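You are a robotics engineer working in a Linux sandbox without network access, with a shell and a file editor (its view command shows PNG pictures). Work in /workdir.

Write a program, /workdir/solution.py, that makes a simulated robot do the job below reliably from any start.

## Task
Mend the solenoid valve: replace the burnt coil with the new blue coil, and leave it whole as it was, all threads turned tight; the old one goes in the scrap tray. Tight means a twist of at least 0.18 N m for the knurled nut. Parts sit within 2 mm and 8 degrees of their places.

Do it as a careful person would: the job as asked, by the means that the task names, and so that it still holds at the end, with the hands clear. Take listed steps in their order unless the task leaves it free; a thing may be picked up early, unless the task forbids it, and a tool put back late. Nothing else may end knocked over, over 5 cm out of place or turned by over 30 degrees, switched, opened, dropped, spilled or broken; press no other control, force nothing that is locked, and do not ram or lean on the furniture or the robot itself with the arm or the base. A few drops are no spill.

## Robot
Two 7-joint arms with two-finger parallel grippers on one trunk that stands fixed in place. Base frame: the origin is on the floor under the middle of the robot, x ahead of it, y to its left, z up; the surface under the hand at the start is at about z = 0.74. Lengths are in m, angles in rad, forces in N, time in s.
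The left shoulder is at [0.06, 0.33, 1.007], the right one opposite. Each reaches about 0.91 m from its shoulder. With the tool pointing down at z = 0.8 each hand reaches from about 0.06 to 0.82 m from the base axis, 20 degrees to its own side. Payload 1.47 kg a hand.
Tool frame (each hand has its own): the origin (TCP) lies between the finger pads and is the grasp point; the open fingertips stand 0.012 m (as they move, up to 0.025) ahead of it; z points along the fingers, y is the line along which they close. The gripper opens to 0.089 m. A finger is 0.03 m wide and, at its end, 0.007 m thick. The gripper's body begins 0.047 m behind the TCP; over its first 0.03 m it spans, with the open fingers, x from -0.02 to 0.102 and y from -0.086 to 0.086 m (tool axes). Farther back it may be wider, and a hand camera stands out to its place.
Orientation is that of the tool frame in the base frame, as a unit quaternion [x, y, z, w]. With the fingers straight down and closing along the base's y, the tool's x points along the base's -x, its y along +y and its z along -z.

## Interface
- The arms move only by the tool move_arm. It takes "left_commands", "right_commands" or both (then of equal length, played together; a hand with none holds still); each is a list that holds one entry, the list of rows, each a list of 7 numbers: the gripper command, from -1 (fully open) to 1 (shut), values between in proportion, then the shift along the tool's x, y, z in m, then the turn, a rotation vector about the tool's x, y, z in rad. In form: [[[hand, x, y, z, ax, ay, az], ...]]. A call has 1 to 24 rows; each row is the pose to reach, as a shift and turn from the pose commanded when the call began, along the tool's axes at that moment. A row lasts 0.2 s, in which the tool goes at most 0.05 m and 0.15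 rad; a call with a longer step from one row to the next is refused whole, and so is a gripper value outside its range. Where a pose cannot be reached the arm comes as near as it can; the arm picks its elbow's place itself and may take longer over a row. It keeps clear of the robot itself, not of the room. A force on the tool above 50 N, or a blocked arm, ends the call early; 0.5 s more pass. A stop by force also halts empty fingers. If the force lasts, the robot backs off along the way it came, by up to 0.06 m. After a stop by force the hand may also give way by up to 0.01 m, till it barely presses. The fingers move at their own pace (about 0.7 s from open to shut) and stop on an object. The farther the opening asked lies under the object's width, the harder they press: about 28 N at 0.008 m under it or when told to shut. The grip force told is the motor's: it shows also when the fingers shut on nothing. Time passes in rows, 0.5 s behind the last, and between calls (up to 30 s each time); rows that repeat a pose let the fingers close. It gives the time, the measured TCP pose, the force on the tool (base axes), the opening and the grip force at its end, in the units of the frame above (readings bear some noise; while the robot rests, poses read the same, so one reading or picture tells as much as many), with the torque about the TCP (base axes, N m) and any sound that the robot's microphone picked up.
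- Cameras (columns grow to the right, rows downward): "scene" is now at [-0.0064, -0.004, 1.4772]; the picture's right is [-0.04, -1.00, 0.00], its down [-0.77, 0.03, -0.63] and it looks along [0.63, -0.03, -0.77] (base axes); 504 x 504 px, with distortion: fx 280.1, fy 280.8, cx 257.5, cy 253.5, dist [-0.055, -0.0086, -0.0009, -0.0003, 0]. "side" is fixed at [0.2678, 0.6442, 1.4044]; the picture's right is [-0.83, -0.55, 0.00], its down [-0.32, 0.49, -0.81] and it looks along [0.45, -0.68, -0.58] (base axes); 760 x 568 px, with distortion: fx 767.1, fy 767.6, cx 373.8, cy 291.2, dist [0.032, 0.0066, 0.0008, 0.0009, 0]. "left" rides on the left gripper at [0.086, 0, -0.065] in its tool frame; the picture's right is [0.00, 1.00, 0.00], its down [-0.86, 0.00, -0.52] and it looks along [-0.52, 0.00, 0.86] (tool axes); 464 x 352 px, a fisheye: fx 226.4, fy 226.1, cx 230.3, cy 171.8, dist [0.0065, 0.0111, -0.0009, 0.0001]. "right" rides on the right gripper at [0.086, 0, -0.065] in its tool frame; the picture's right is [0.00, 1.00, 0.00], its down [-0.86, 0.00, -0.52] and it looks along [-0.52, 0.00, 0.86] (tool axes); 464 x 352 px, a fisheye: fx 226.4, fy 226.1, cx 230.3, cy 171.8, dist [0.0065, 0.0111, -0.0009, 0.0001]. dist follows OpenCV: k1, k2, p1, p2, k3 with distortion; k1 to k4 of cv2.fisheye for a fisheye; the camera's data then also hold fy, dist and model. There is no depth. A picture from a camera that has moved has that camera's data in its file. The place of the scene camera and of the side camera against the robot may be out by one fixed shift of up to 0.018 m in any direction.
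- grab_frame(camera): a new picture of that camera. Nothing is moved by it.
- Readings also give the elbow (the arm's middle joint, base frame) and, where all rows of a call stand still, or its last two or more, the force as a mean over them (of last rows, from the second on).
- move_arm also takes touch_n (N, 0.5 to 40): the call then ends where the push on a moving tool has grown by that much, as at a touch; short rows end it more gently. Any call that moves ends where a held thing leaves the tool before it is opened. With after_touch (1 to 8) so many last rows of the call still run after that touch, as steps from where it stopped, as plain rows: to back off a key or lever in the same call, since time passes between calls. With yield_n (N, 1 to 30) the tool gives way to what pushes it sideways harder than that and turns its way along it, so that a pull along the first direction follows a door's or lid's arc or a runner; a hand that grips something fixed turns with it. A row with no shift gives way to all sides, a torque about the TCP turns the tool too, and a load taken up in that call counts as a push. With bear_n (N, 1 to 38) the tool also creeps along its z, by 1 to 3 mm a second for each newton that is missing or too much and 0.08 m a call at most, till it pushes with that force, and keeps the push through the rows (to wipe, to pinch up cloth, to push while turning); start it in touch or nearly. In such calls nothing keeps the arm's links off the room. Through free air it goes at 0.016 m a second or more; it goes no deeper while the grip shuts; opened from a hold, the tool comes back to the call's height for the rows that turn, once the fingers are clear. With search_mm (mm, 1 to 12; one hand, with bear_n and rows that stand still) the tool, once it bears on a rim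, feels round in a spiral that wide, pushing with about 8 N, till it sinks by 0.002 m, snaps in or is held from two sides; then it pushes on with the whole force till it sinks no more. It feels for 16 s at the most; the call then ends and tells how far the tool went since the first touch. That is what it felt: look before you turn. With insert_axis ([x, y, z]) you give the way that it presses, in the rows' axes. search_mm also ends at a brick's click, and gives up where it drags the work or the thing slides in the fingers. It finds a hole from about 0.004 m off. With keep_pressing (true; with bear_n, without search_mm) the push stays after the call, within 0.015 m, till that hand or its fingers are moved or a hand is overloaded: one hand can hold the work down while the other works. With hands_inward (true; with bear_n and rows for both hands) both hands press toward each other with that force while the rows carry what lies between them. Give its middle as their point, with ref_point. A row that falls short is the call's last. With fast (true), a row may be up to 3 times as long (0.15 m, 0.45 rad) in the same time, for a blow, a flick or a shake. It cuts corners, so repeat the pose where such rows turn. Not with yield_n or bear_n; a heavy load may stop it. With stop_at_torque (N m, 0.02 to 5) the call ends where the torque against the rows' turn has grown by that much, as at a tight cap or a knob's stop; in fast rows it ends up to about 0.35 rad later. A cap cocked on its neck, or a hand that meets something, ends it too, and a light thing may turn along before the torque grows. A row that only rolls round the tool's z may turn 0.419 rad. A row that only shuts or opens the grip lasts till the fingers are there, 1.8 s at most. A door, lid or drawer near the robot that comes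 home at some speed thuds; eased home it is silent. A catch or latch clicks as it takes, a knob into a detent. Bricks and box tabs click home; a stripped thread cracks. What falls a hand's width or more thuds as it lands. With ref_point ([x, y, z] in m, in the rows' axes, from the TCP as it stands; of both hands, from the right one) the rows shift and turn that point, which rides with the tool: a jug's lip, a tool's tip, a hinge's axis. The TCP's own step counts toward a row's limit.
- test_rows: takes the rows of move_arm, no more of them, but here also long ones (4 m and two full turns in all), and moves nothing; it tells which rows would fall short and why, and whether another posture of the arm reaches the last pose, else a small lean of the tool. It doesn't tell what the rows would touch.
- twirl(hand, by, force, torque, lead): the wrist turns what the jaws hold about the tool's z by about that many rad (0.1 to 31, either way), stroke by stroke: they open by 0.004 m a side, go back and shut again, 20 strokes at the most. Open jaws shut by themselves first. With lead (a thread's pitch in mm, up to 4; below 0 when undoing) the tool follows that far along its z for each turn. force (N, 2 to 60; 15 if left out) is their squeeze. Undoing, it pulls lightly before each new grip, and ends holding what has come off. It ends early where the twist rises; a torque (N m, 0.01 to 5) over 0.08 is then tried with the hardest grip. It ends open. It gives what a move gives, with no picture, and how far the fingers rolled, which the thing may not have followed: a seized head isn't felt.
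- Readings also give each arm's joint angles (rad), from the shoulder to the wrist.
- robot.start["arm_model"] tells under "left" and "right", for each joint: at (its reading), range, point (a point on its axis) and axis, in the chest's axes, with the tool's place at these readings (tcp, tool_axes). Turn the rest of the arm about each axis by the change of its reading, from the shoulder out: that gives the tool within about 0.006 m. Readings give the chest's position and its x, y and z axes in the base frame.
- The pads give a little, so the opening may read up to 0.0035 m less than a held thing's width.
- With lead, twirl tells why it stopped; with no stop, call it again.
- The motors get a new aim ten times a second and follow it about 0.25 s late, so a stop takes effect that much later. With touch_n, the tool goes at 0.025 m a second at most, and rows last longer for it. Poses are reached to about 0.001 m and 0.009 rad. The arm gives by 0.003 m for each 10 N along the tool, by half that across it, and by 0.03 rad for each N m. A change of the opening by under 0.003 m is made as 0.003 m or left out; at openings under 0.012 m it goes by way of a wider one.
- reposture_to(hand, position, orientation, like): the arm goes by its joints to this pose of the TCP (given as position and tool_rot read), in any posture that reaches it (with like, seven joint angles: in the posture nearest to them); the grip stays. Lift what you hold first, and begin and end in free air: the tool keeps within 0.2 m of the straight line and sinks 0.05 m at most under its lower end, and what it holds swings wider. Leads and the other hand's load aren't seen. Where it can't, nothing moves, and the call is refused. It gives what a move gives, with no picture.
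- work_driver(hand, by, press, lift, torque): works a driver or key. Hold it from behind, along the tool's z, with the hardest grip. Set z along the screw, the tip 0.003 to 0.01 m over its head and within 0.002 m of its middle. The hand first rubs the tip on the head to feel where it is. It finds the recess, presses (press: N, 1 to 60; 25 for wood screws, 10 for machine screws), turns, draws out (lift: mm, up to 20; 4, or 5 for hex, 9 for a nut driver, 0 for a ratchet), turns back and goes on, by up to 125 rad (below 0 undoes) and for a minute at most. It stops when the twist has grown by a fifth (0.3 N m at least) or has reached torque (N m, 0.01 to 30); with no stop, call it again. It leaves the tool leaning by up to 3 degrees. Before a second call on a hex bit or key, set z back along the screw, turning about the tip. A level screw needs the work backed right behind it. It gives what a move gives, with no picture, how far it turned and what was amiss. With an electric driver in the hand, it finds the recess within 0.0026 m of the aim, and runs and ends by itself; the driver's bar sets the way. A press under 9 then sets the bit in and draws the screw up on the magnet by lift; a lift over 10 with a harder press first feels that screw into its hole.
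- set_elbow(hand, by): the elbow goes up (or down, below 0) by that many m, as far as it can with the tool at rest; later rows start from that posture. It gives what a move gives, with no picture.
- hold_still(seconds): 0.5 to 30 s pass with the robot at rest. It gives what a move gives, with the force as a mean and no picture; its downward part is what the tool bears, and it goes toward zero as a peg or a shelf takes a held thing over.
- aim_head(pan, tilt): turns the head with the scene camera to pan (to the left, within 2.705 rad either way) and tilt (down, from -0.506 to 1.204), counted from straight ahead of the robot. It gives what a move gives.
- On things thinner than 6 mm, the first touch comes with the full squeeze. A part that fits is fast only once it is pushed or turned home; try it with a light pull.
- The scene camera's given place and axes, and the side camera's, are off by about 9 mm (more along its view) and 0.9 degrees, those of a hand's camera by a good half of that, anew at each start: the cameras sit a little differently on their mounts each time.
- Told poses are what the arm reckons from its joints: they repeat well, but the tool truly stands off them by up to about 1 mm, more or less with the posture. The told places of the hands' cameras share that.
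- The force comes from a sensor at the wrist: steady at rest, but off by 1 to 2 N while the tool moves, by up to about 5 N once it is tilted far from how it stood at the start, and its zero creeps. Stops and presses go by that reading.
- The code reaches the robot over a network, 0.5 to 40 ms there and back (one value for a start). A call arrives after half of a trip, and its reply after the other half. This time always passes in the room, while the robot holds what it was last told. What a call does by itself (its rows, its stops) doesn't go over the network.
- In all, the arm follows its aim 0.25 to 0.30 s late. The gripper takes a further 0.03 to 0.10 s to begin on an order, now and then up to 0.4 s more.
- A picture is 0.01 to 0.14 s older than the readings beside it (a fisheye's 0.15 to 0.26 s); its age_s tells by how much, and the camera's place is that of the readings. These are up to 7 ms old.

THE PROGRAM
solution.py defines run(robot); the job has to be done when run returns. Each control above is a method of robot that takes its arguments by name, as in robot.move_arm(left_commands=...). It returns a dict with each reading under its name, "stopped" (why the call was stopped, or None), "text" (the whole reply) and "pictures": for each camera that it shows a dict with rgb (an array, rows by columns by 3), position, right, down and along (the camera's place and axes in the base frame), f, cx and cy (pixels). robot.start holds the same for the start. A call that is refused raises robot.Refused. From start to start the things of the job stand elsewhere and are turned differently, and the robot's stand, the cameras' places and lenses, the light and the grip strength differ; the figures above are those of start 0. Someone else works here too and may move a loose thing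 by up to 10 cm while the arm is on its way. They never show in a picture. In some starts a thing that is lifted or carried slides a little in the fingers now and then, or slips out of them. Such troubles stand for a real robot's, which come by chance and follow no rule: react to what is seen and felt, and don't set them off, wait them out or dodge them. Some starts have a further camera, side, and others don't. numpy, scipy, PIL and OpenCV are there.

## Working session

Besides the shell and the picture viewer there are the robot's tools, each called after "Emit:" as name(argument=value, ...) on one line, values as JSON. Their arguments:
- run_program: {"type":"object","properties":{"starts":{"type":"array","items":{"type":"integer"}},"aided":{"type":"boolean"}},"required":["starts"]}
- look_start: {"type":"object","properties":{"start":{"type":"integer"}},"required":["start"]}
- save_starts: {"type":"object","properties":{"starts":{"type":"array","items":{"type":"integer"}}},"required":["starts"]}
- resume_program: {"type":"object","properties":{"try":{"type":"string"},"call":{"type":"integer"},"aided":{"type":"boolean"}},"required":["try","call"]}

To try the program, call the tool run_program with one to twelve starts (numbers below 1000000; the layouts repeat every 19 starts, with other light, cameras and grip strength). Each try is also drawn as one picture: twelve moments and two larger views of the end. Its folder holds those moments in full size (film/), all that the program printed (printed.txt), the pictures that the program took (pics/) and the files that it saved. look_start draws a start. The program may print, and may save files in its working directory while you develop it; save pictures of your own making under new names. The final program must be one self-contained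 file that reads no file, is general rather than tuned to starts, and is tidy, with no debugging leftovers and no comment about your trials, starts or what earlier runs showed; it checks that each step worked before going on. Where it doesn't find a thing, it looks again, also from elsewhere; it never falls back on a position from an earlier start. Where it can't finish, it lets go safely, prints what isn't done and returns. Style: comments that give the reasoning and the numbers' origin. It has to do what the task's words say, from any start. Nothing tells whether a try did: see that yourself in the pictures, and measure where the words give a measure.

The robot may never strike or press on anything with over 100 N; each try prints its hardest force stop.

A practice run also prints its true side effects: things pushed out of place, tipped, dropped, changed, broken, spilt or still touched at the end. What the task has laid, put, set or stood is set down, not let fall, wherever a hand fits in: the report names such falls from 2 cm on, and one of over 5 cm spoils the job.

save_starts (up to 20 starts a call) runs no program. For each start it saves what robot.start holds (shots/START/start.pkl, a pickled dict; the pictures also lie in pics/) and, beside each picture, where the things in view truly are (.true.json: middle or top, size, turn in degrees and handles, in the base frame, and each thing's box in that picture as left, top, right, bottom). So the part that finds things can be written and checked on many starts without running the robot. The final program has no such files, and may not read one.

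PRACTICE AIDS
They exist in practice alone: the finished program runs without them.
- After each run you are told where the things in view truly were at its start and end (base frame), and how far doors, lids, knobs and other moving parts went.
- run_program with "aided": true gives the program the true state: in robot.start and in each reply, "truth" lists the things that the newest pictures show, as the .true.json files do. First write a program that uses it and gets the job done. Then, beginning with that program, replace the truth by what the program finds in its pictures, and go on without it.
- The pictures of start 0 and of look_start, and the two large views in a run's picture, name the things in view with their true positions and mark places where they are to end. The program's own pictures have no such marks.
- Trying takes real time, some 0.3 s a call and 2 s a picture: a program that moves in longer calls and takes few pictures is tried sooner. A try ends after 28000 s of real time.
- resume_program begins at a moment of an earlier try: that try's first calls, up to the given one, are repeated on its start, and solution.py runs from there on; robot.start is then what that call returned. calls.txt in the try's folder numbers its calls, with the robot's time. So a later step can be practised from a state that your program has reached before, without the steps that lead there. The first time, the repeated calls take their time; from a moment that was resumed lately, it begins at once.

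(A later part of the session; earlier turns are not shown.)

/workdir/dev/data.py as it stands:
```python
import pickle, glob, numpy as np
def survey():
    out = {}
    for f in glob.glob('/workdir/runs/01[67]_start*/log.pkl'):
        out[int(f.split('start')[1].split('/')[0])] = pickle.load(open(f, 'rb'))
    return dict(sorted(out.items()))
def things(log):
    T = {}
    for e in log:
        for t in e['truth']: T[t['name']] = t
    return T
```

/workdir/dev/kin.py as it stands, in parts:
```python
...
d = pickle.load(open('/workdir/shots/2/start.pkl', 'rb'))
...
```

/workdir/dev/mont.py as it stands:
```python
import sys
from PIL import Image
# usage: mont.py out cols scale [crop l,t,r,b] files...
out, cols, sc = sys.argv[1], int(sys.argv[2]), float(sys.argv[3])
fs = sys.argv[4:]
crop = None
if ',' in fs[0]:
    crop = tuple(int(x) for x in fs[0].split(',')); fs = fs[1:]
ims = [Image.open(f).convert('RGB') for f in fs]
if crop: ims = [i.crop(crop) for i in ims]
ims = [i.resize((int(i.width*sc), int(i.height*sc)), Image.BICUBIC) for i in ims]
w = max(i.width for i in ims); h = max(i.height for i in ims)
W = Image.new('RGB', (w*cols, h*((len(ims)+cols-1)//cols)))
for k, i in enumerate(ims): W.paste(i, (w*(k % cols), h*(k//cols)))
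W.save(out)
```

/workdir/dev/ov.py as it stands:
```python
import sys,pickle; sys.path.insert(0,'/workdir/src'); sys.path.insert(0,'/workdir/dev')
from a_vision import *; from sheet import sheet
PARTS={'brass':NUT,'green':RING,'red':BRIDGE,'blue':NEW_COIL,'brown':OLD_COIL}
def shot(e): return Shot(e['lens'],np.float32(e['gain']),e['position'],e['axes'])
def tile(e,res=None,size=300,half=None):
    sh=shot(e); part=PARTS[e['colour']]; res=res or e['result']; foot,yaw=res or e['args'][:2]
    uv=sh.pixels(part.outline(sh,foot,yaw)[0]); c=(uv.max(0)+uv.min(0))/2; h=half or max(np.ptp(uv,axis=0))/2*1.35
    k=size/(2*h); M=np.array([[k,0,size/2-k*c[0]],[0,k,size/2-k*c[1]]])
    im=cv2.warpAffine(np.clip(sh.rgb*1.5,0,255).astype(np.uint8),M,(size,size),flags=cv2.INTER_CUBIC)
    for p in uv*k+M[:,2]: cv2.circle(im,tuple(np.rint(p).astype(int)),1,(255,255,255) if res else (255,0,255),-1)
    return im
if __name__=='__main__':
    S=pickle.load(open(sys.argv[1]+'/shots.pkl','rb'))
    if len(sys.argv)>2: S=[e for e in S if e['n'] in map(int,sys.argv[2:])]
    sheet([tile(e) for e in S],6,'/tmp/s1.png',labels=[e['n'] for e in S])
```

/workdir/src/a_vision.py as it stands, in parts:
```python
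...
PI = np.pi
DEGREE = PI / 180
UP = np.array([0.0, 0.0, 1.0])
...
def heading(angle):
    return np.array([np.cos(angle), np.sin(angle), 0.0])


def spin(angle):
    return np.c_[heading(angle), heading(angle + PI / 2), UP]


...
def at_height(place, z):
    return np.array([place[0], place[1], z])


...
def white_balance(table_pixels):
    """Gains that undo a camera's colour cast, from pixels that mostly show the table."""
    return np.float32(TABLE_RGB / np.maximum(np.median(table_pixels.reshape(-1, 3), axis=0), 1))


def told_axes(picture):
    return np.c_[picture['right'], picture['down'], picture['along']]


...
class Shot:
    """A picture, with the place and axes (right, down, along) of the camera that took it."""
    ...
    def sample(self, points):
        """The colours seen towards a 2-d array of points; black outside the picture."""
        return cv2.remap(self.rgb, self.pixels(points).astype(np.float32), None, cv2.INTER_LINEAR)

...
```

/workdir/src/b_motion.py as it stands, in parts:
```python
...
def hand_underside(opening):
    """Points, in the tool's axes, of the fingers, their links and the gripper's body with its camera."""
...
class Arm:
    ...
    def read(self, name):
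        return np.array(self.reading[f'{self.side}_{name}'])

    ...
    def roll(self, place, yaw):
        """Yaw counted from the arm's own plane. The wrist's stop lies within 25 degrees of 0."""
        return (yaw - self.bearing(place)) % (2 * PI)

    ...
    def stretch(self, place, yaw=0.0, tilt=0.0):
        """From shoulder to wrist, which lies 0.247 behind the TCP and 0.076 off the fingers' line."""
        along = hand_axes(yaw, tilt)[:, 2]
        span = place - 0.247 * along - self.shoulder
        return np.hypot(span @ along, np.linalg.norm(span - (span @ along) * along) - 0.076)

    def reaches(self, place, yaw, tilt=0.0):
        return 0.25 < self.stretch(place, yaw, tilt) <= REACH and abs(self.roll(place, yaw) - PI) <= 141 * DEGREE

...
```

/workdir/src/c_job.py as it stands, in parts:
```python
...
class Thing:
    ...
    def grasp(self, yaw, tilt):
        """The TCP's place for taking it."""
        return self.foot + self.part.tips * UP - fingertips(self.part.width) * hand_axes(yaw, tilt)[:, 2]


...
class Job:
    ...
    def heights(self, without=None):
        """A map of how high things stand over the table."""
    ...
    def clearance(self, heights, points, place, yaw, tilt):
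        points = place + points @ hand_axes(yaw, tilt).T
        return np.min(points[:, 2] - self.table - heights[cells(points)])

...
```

```bash
cd /workdir && cat > dev/state.py <<'EOF'
import sys,pickle; sys.path.insert(0,'/workdir/src')
import numpy as np
np.set_printoptions(precision=4, suppress=True, linewidth=200)
src=''.join(open('/workdir/src/'+f).read() for f in ('a_vision.py','b_motion.py','c_job.py'))
exec(src)
def load(path):
    saved=pickle.load(open(path,'rb'))
    def full(o):
        if isinstance(o, list): return [full(x) for x in o]
        if isinstance(o, tuple) and isinstance(o[0], str):
            if o[0] == 'Part': return globals()[o[1]]
            x = object.__new__(globals()[o[0]]); x.__dict__.update({k: full(v) for k, v in o[1].items()}); return x
        return o
    j=object.__new__(Job); j.__dict__.update({k: full(v) for k, v in saved['state'].items()})
    j.things = [*j.nuts, j.bridge, j.ring, j.old_coil, j.new_coil]
    return j
EOF
cat > /tmp/t1.py <<'EOF'
exec(open('/workdir/dev/state.py').read())
j=load('/workdir/runs/022_start10/state_346.pkl')
for t in j.things: print(t.name,t.foot,t.yaw,t.seated,t.astray)
a=j.arms[0]; b=j.bridge
for yaw in b.yaw+np.array([-PI/2,PI/2]):
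    p=b.grasp(yaw,0); print(yaw,a.reaches(p,yaw),a.stretch(p),a.roll(p,yaw)/DEGREE,j.clearance(j.heights(b),hand_underside(0.026),p,yaw,0))
j=load('/workdir/runs/022_start1/'+sorted([f for f in __import__('os').listdir('/workdir/runs/022_start1') if f.startswith('state')],key=lambda f:int(f[6:-4]))[-1])
for t in j.things: print(t.name,t.foot,t.yaw,t.seated,t.astray)
a=j.arms[0]; b=j.bridge
for yaw in b.yaw+np.array([-PI/2,PI/2]):
    p=b.grasp(yaw,0); print(yaw,a.reaches(p,yaw),a.stretch(p),a.roll(p,yaw)/DEGREE,j.clearance(j.heights(b),hand_underside(0.026),p,yaw,0))
EOF
python3 /tmp/t1.py; grep -n -e 'plan' -e 'fetch' -e 'STEP' -A1 runs/022_start1/dev.txt | grep -v '^--' | tail -24 | cut -c1-150
```

```text
nut [0.577  0.0785 0.8426] 0.0 False True
nut [0.4194 0.1773 0.7398] -1.0468125287796821 False False
bridge [0.5767 0.1148 0.8268] 1.5768519987024552 True False
seal ring [0.5769 0.0788 0.8218] 0.0 True False
burnt coil [0.5769 0.0788 0.7798] 3.147648325497352 True False
new coil [0.6452 0.0894 0.7398] -1.8946300296362102 False False
0.006055671907558624 False 0.4940403601217805 22.951015485945764 -0.011668509997894594
3.147648325497352 True 0.4940403601217805 202.95101548594576 -0.011668509997894594
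nut [0.4647 0.2108 0.7408] -0.8753134640938622 False False
nut [0.4799 0.275  0.7408] -0.7874466903311708 False False
bridge [0.6274 0.1645 0.8278] 1.5766493701701714 True False
seal ring [0.6276 0.1286 0.8228] 0.0 True False
burnt coil [0.6276 0.1286 0.7808] 3.147445696965068 True False
new coil [0.6924 0.0005 0.7408] 2.8211808157376623 False False
0.0058530433752748134 False 0.5248882591392905 16.611627577234472 0.008109274230430286
3.147445696965068 True 0.5248882591392905 196.61162757723446 0.008109274230430286
1:STEP 0 at call 0
2-[0 t0] survey
35:STEP 1 at call 67
36-[67 t83] find_tray
39:STEP 2 at call 71
40-[71 t88] find_new_coil
47:STEP 3 at call 75
48-[75 t93] unscrew L nut
70:STEP 4 at call 213
71-[213 t279] unscrew L nut
93:STEP 5 at call 353
94-[353 t466] remove bridge
95: [353 t466] fetch bridge (L) [0.3575 0.235  0.7408]
96:  [353 t466] plan bridge (L) [0.3575 0.235  0.7408] None
97:  [353 t466] plan bridge (L R) [ 0.45   -0.      0.7408] tilts=[ 0.      0.1745 -0.1745  0.3491 -0.3491  0.5236]
98-   -> (L 3.1474 0.0000) 
128:  [387 t506] plan bridge (L) [0.3575 0.235  0.7408] None
129:  [387 t506] plan bridge (L R) [ 0.45   -0.      0.7408] tilts=[ 0.      0.1745 -0.1745  0.3491 -0.3491  0.5236]
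130-   -> (L 0.8790 0.0000) 
160:  [421 t542] plan bridge (L) [0.3575 0.235  0.7408] None
161:  [421 t542] plan bridge (L R) [ 0.45   -0.      0.7408] tilts=[ 0.      0.1745 -0.1745  0.3491 -0.3491  0.5236]
162-   -> (L 0.8780 0.0000) 
```

```bash
cd /workdir && P=runs/022_start3/pics; python3 dev/mont.py /tmp/s1.png 4 1 $P/008_left.png $P/011_left.png $P/015_left.png $P/018_left.png $P/022_left.png $P/026_left.png $P/030_left.png $P/033_left.png; grep -n 'rise' -A2 runs/022_start2/dev.txt | grep -e '-> True' | sed -n '3,32p' | cut -c1-120
```

```text
69-  -> True 
88-   -> True [0.5247 0.0934 0.7691] F [ 0.2 -0.2  0.5] q2 0.227
92-  -> True 
119-    -> True [0.5028 0.1997 0.7776] F [ 0.2 -0.2 -0.2] q2 0.098
123-   -> True 
150-    -> True [0.515  0.0011 0.7673] F [ 0.1 -0.3  0.5] q2 0.279
154-   -> True 
181-   -> True [ 0.5679 -0.2416  0.7931] F [ 0.1 -0.2 -1.6] q2 0.202
185-  -> True 
215-   -> True [ 0.6761 -0.0198  0.8564] F [ 0.8  1.  -1.9] q2 0.223
226-   -> True [ 0.6764 -0.0198  0.8408] F [ 1.1  1.  -2.4] q2 0.227
237-   -> True [ 0.6765 -0.0199  0.8355] F [ 0.2  0.2 -2. ] q2 0.234
248-   -> True [ 0.6764 -0.0196  0.8354] F [ 1.3  0.8 -2.4] q2 0.23
265-    -> True [ 0.4549 -0.0835  0.788 ] F [-0.1  0.3 -1.9] q2 0.335
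269-   -> True 
298-   -> True [ 0.6759 -0.0188  0.8443] F [ 1.8 -0.2 -2.3] q2 0.274
309-   -> True [ 0.6754 -0.018   0.8589] F [ 2.3 -1.6 -2.4] q2 0.283
320-   -> True [ 0.6745 -0.0168  0.8641] F [ 2.9  0.  -1.8] q2 0.291
331-   -> True [ 0.6737 -0.0156  0.8667] F [ 2.9  0.6 -2.5] q2 0.284
348-    -> True [ 0.4522 -0.0789  0.7966] F [ 0.2  0.3 -2.2] q2 0.391
352-   -> True 
410-   -> True [ 0.6762 -0.0209  0.8361] F [ 0.9  0.  -0.7] q2 0.298
421-   -> True [ 0.6764 -0.0205  0.8359] F [ 0.9 -0.4 -2.2] q2 0.29
432-   -> True [ 0.676  -0.0206  0.8481] F [ 0.3 -0.2 -1.7] q2 0.274
443-   -> True [ 0.676  -0.0207  0.836 ] F [ 2.6  0.7 -1.1] q2 0.269
460-    -> True [ 0.4532 -0.0808  0.7878] F [-0.1  0.3 -2.2] q2 0.433
464-   -> True 
493-   -> True [ 0.6763 -0.0204  0.8508] F [ 1.5  2.9 -1.8] q2 0.321
504-   -> True [ 0.6762 -0.02    0.8398] F [ 0.7  0.1 -2.2] q2 0.318
515-   -> True [ 0.6765 -0.0202  0.8365] F [ 1.   3.4 -2. ] q2 0.314
```

View /tmp/s1.png

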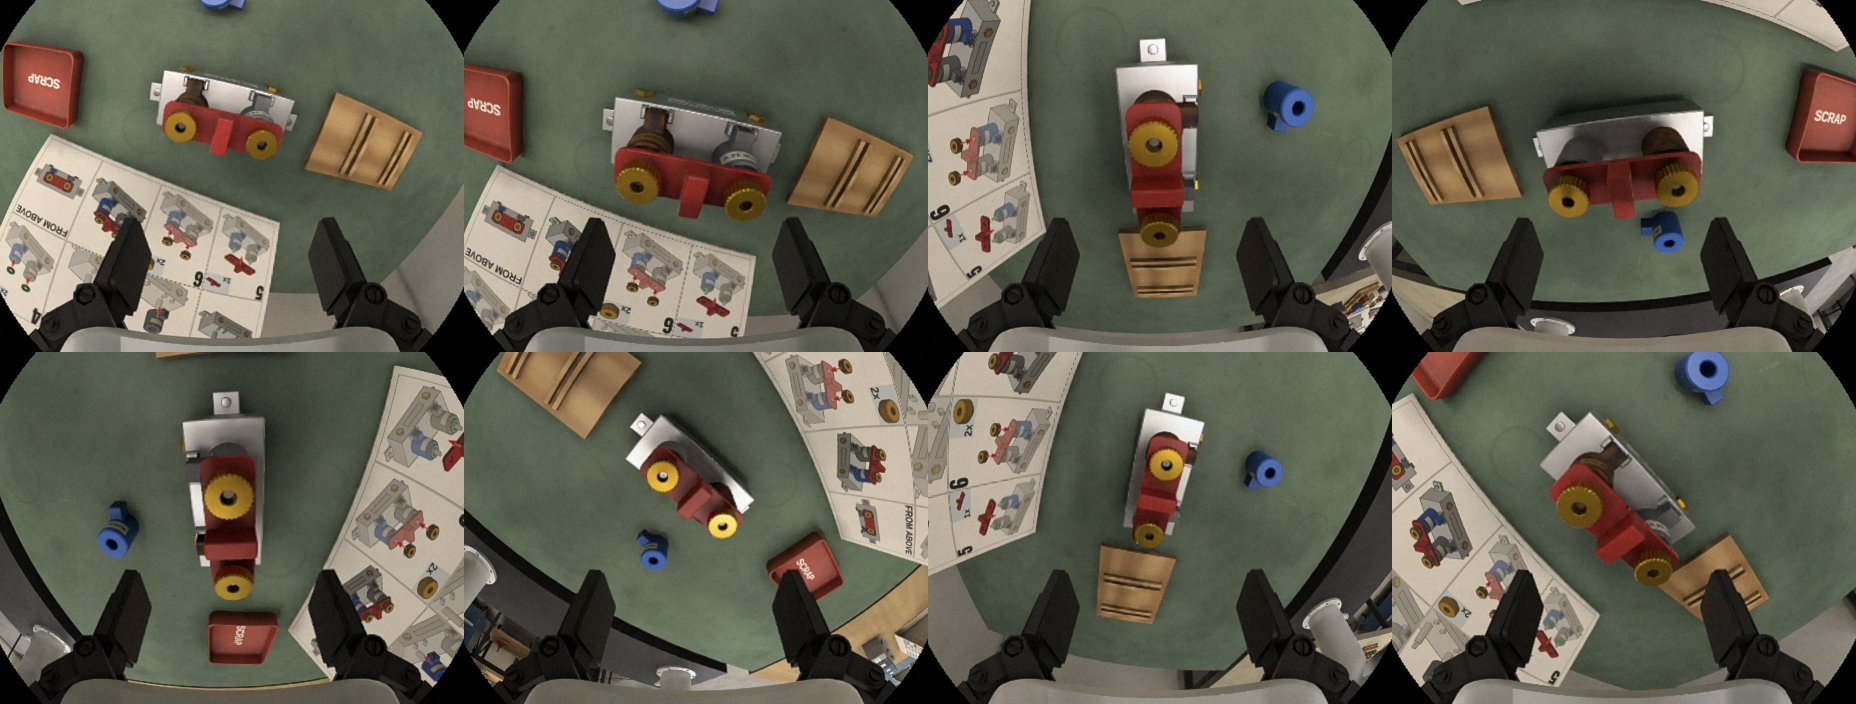

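```bash
cd /workdir && python3 - <<'EOF'
import pickle,glob,numpy as np
f=sorted(glob.glob('shots/*/start.pkl'))[0]; s=pickle.load(open(f,'rb'))
for side in ('left','right'):
    m=s['arm_model'][side]
    for k,v in m.items(): print(side,k,np.round(np.array(v),3).tolist() if not isinstance(v,(str,dict)) else v)
EOF
ls dev; python3 - <<'EOF'
import sys; sys.path.insert(0,'/workdir/dev')
from data import *
S=survey(); e=S[0]
print(len(e), e[0].keys()); print([ (x.get('name'),x.get('camera'),x.get('tag')) for x in e][:30]); print(things(e)['knurled nut'] if 'knurled nut' in things(e) else list(things(e).values())[:3])
EOF
```

```text
left at [1.48, -0.634, -0.832, 2.053, -0.453, 1.549, -2.374]
left range [[-3.054, 3.054], [-2.025, 2.059], [-3.054, 3.054], [-0.052, 3.159], [-3.054, 3.054], [-1.658, 3.107], [-3.054, 3.054]]
left point [[0.06, 0.33, 0.0], [0.06, 0.33, 0.0], [0.044, 0.503, 0.236], [0.086, 0.478, 0.257], [0.357, 0.264, 0.32], [0.357, 0.264, 0.32], [0.412, 0.211, 0.223]]
left axis [[0.0, 0.0, -1.0], [0.996, 0.091, 0.0], [0.054, -0.59, -0.806], [0.617, 0.654, -0.438], [-0.72, 0.693, 0.02], [0.693, 0.721, 0.0], [-0.001, 0.001, 1.0]]
base.py
caltest.py
cam.py
data.py
kin.py
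lg.sh
mont.py
mounts.pkl
ov.py
s_motion.py
sheet.py
state.py
v0.py
19 dict_keys(['tag', 'pic', 'truth', 'side', 'reading'])
[(None, None, 'scene'), (None, None, 'over'), (None, None, 'cal'), (None, None, 'cal'), (None, None, 'cal'), (None, None, 'cal'), (None, None, 'cal'), (None, None, 'cal'), (None, None, 'blue coil'), (None, None, 'blue coil'), (None, None, 'scrap tray'), (None, None, 'over'), (None, None, 'cal'), (None, None, 'cal'), (None, None, 'cal'), (None, None, 'cal'), (None, None, 'cal'), (None, None, 'cal'), (None, None, 'scrap tray')]
{'name': 'knurled nut', 'centre': [0.627, 0.079, 0.84], 'size': [0.028, 0.028, 0.016], 'yaw': -90.0, 'tilt': 0, 'foot_top_z': [0.832, 0.848]}Traceback (most recent call last):
    return bound(*args, **kwds)
numpy._core._exceptions._UFuncOutputCastingError: Cannot cast ufunc 'multiply' output from dtype('float64') to dtype('bool') with casting rule 'same_kind'

During handling of the above exception, another exception occurred:

Traceback (most recent call last):
  File "<stdin>", line 5, in <module>
numpy._core._exceptions._UFuncOutputCastingError: Cannot cast ufunc 'multiply' output from dtype('float64') to dtype('bool') with casting rule 'same_kind'
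```

```bash
cd /workdir && cat dev/kin.py; cat > /tmp/t2.py <<'EOF'
import sys,pickle; sys.path.insert(0,'/workdir/src'); sys.path.insert(0,'/workdir/dev')
from a_vision import *; from data import *
np.set_printoptions(precision=2, suppress=True, linewidth=200)
S=survey(); M=pickle.load(open('/workdir/dev/mounts.pkl','rb'))
print(type(M), list(M.items())[:1] if isinstance(M,dict) else M[:1])
for s,log in S.items():
    T=things(log); b=[t for n,t in T.items() if 'burnt' in n][0]
    stem=np.array(b['centre']); stem[0]+=0.0065
    out=[]
    for side in ('left','right'):
        es=[e for e in log if e['tag'] in('over','cal') and e['side']==side]
        gain=white_balance(es[0]['pic']['rgb'][20:150,60:-60])
        for dy in (0,0.072):
            px=[]
            for e in es:
                sh=Shot(e['pic'],gain,e['pic']['position'],told_axes(e['pic']))
                c=at_height(stem+[0,dy,0],0.79); d=at_height(sh.position-c,0)
                if np.linalg.norm(d)<0.07 or abs(d[0])<0.7*np.linalg.norm(d): continue
                d/=np.linalg.norm(d)
                px.append(sh.sample(np.array([[c+0.0195*(spin(a)@d) for a in np.linspace(-.6,.6,9)]])).reshape(-1,3))
            m=np.median(np.vstack(px),axis=0); out+= [m[1],np.log(m[0]/m[1]),np.log(m[2]/m[1])]
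    print(s,np.array(out))
EOF
python3 /tmp/t2.py
```

```text
import pickle, numpy as np, sys
sys.path.insert(0, '/workdir/dev')
from s_motion import *
from scipy.optimize import least_squares
d = pickle.load(open('/workdir/shots/2/start.pkl', 'rb'))
def fk(m, q):
    p, R = np.array(m['tcp']), np.array(m['tool_axes']).T
    for i in range(6, -1, -1):
        T = Rotation.from_rotvec(np.array(m['axis'][i]) * (q[i] - m['at'][i])).as_matrix()
        p = m['point'][i] + T @ (p - m['point'][i]); R = T @ R
    return p + [0, 0, 1.007], R
if __name__ == '__main__':
  np.set_printoptions(precision=3, suppress=True)
  for side, sg in (('left', 1), ('right', -1)):
    m = d['arm_model'][side]
    for p in ([0.36, 0.35, 1.06], [0.45, 0.35, 1.06], [0.5, 0.35, 1.04], [0.5, 0.35, 1.0], [0.46, 0.05, 1.04], [0.55, 0.35, 1.04]):
        p = np.array(p) * [1, sg, 1]
        yaw = np.arctan2(p[1] - 0.33 * sg, p[0] - 0.06) + sg * PI / 2
        def res(q):
            P, R = fk(m, q)
            return np.r_[P - p, Rotation.from_matrix(R.T @ hand_axes(yaw)).as_rotvec(), q[2]]
        s = least_squares(res, [0, 0.0, 0, 1.5, 0, 1.5, -1.57]); print(side, p, s.x, s.cost)
<class 'dict'> [((0, 'left'), (array([0.84, 0.93, 1.03]), array([ 0.  , -0.04, -0.1 ]), array([ 0.  ,  0.  , -0.01,  0.01,  0.  ,  0.  ,  0.63,  0.08,  0.63,  0.15])))]
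0 [56.06  0.2  -0.06 67.48 -0.    0.08 37.31  0.28 -0.09 48.6  -0.04  0.12]Traceback (most recent call last):
  File "/tmp/t2.py", line 12, in <module>
    gain=white_balance(es[0]['pic']['rgb'][20:150,60:-60])
                       ~~^^^
IndexError: list index out of range
```

```bash
cd /workdir && python3 - <<'EOF'
import re
s=open('/tmp/t2.py').read()
s=s.replace("        gain=white_balance","        if len(es)<5: continue\n        gain=white_balance")
s=s.replace("print(type(M), list(M.items())[:1] if isinstance(M,dict) else M[:1])\n","")
open('/tmp/t2.py','w').write(s)
EOF
python3 /tmp/t2.py; python3 - <<'EOF'
import sys,pickle; sys.path.insert(0,'/workdir/src'); sys.path.insert(0,'/workdir/dev')
from ov import *
np.set_printoptions(precision=2, suppress=True, linewidth=200)
for r in ('018_start0','022_start2','022_start6'):
  for e in pickle.load(open(f'/workdir/runs/{r}/shots.pkl','rb')):
    if e['colour']=='brown':
        sh=shot(e); foot,yaw=e['result'] or e['args'][:2]
        px=sh.sample(np.array([[foot+0.042*UP+rr*heading(a) for a in np.linspace(0,6.2,30)] for rr in (0.011,0.015)])).reshape(-1,3)
        l=np.log(px+1); print(r,e['n'],np.percentile(px[:,1],[10,50,90]),np.percentile(l[:,0]-l[:,1],[10,50,90]),np.percentile(l[:,2]-l[:,1],[10,50,90]))
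EOF
```

```text
0 [56.06  0.2  -0.06 67.48 -0.    0.08 37.31  0.28 -0.09 48.6  -0.04  0.12]
1 [36.08  0.23 -0.16 49.3  -0.01  0.01]
2 [30.73  0.42 -0.3  84.41  0.03  0.   31.45  0.26 -0.31 51.81 -0.04  0.09]
3 [31.03  0.22 -0.22 43.46 -0.05  0.11 32.08  0.34 -0.27 53.74  0.02  0.03]
4 [41.89  0.2  -0.19 49.1   0.    0.07]
5 [54.8   0.18 -0.04 99.45 -0.01  0.05]
6 [48.85  0.22 -0.1  54.59 -0.01  0.04]
7 [44.76  0.21 -0.11 48.39 -0.04  0.07 41.65  0.17 -0.24 58.87 -0.05  0.07]
8 [42.18  0.18 -0.15 46.23 -0.02  0.06 33.92  0.31 -0.33 57.35  0.03  0.07]
9 [40.93  0.26 -0.15 59.19  0.01  0.07]
10 [37.43  0.16 -0.36 55.83 -0.04  0.08 26.24  0.38 -0.24 55.72 -0.02  0.05]
11 [37.63  0.3  -0.45 51.95  0.    0.02]
12 [54.6   0.15 -0.16 65.88 -0.05  0.06 45.02  0.18 -0.18 83.48 -0.03  0.06]
13 [40.51  0.25 -0.26 49.23  0.02  0.04]
14 [45.4   0.21 -0.09 52.1  -0.01  0.05 25.69  0.34 -0.29 55.02  0.    0.02]
15 [51.48  0.13 -0.15 51.68 -0.08  0.09 47.33  0.17 -0.11 86.68 -0.05  0.08]
16 [30.82  0.31 -0.24 50.07  0.01  0.03]
17 [45.93  0.14 -0.08 54.99 -0.06  0.06 37.19  0.31 -0.34 53.08 -0.05  0.03]
18 [45.48  0.14 -0.08 49.06 -0.07  0.11 32.65  0.21 -0.17 56.41 -0.06  0.03]
018_start0 402 [36.16 43.3  65.79] [0.01 0.22 0.26] [-0.35 -0.26 -0.01]
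018_start0 415 [22.11 32.21 39.79] [0.14 0.22 0.29] [-0.39 -0.27 -0.14]
022_start2 417 [47.1  55.   93.31] [-0.01  0.24  0.28] [-0.29 -0.21  0.  ]
022_start2 430 [27.38 36.96 52.08] [0.02 0.24 0.31] [-0.31 -0.22  0.01]
022_start2 439 [43.75 49.34 60.28] [0.17 0.21 0.25] [-0.23 -0.16 -0.11]
022_start6 417 [40.22 46.35 59.44] [0.11 0.29 0.3 ] [-0.31 -0.25 -0.09]
022_start6 430 [22.87 31.39 42.75] [0.1  0.27 0.31] [-0.3  -0.24 -0.1 ]
022_start6 439 [21.83 31.94 37.59] [0.26 0.29 0.32] [-0.33 -0.25 -0.18]
```

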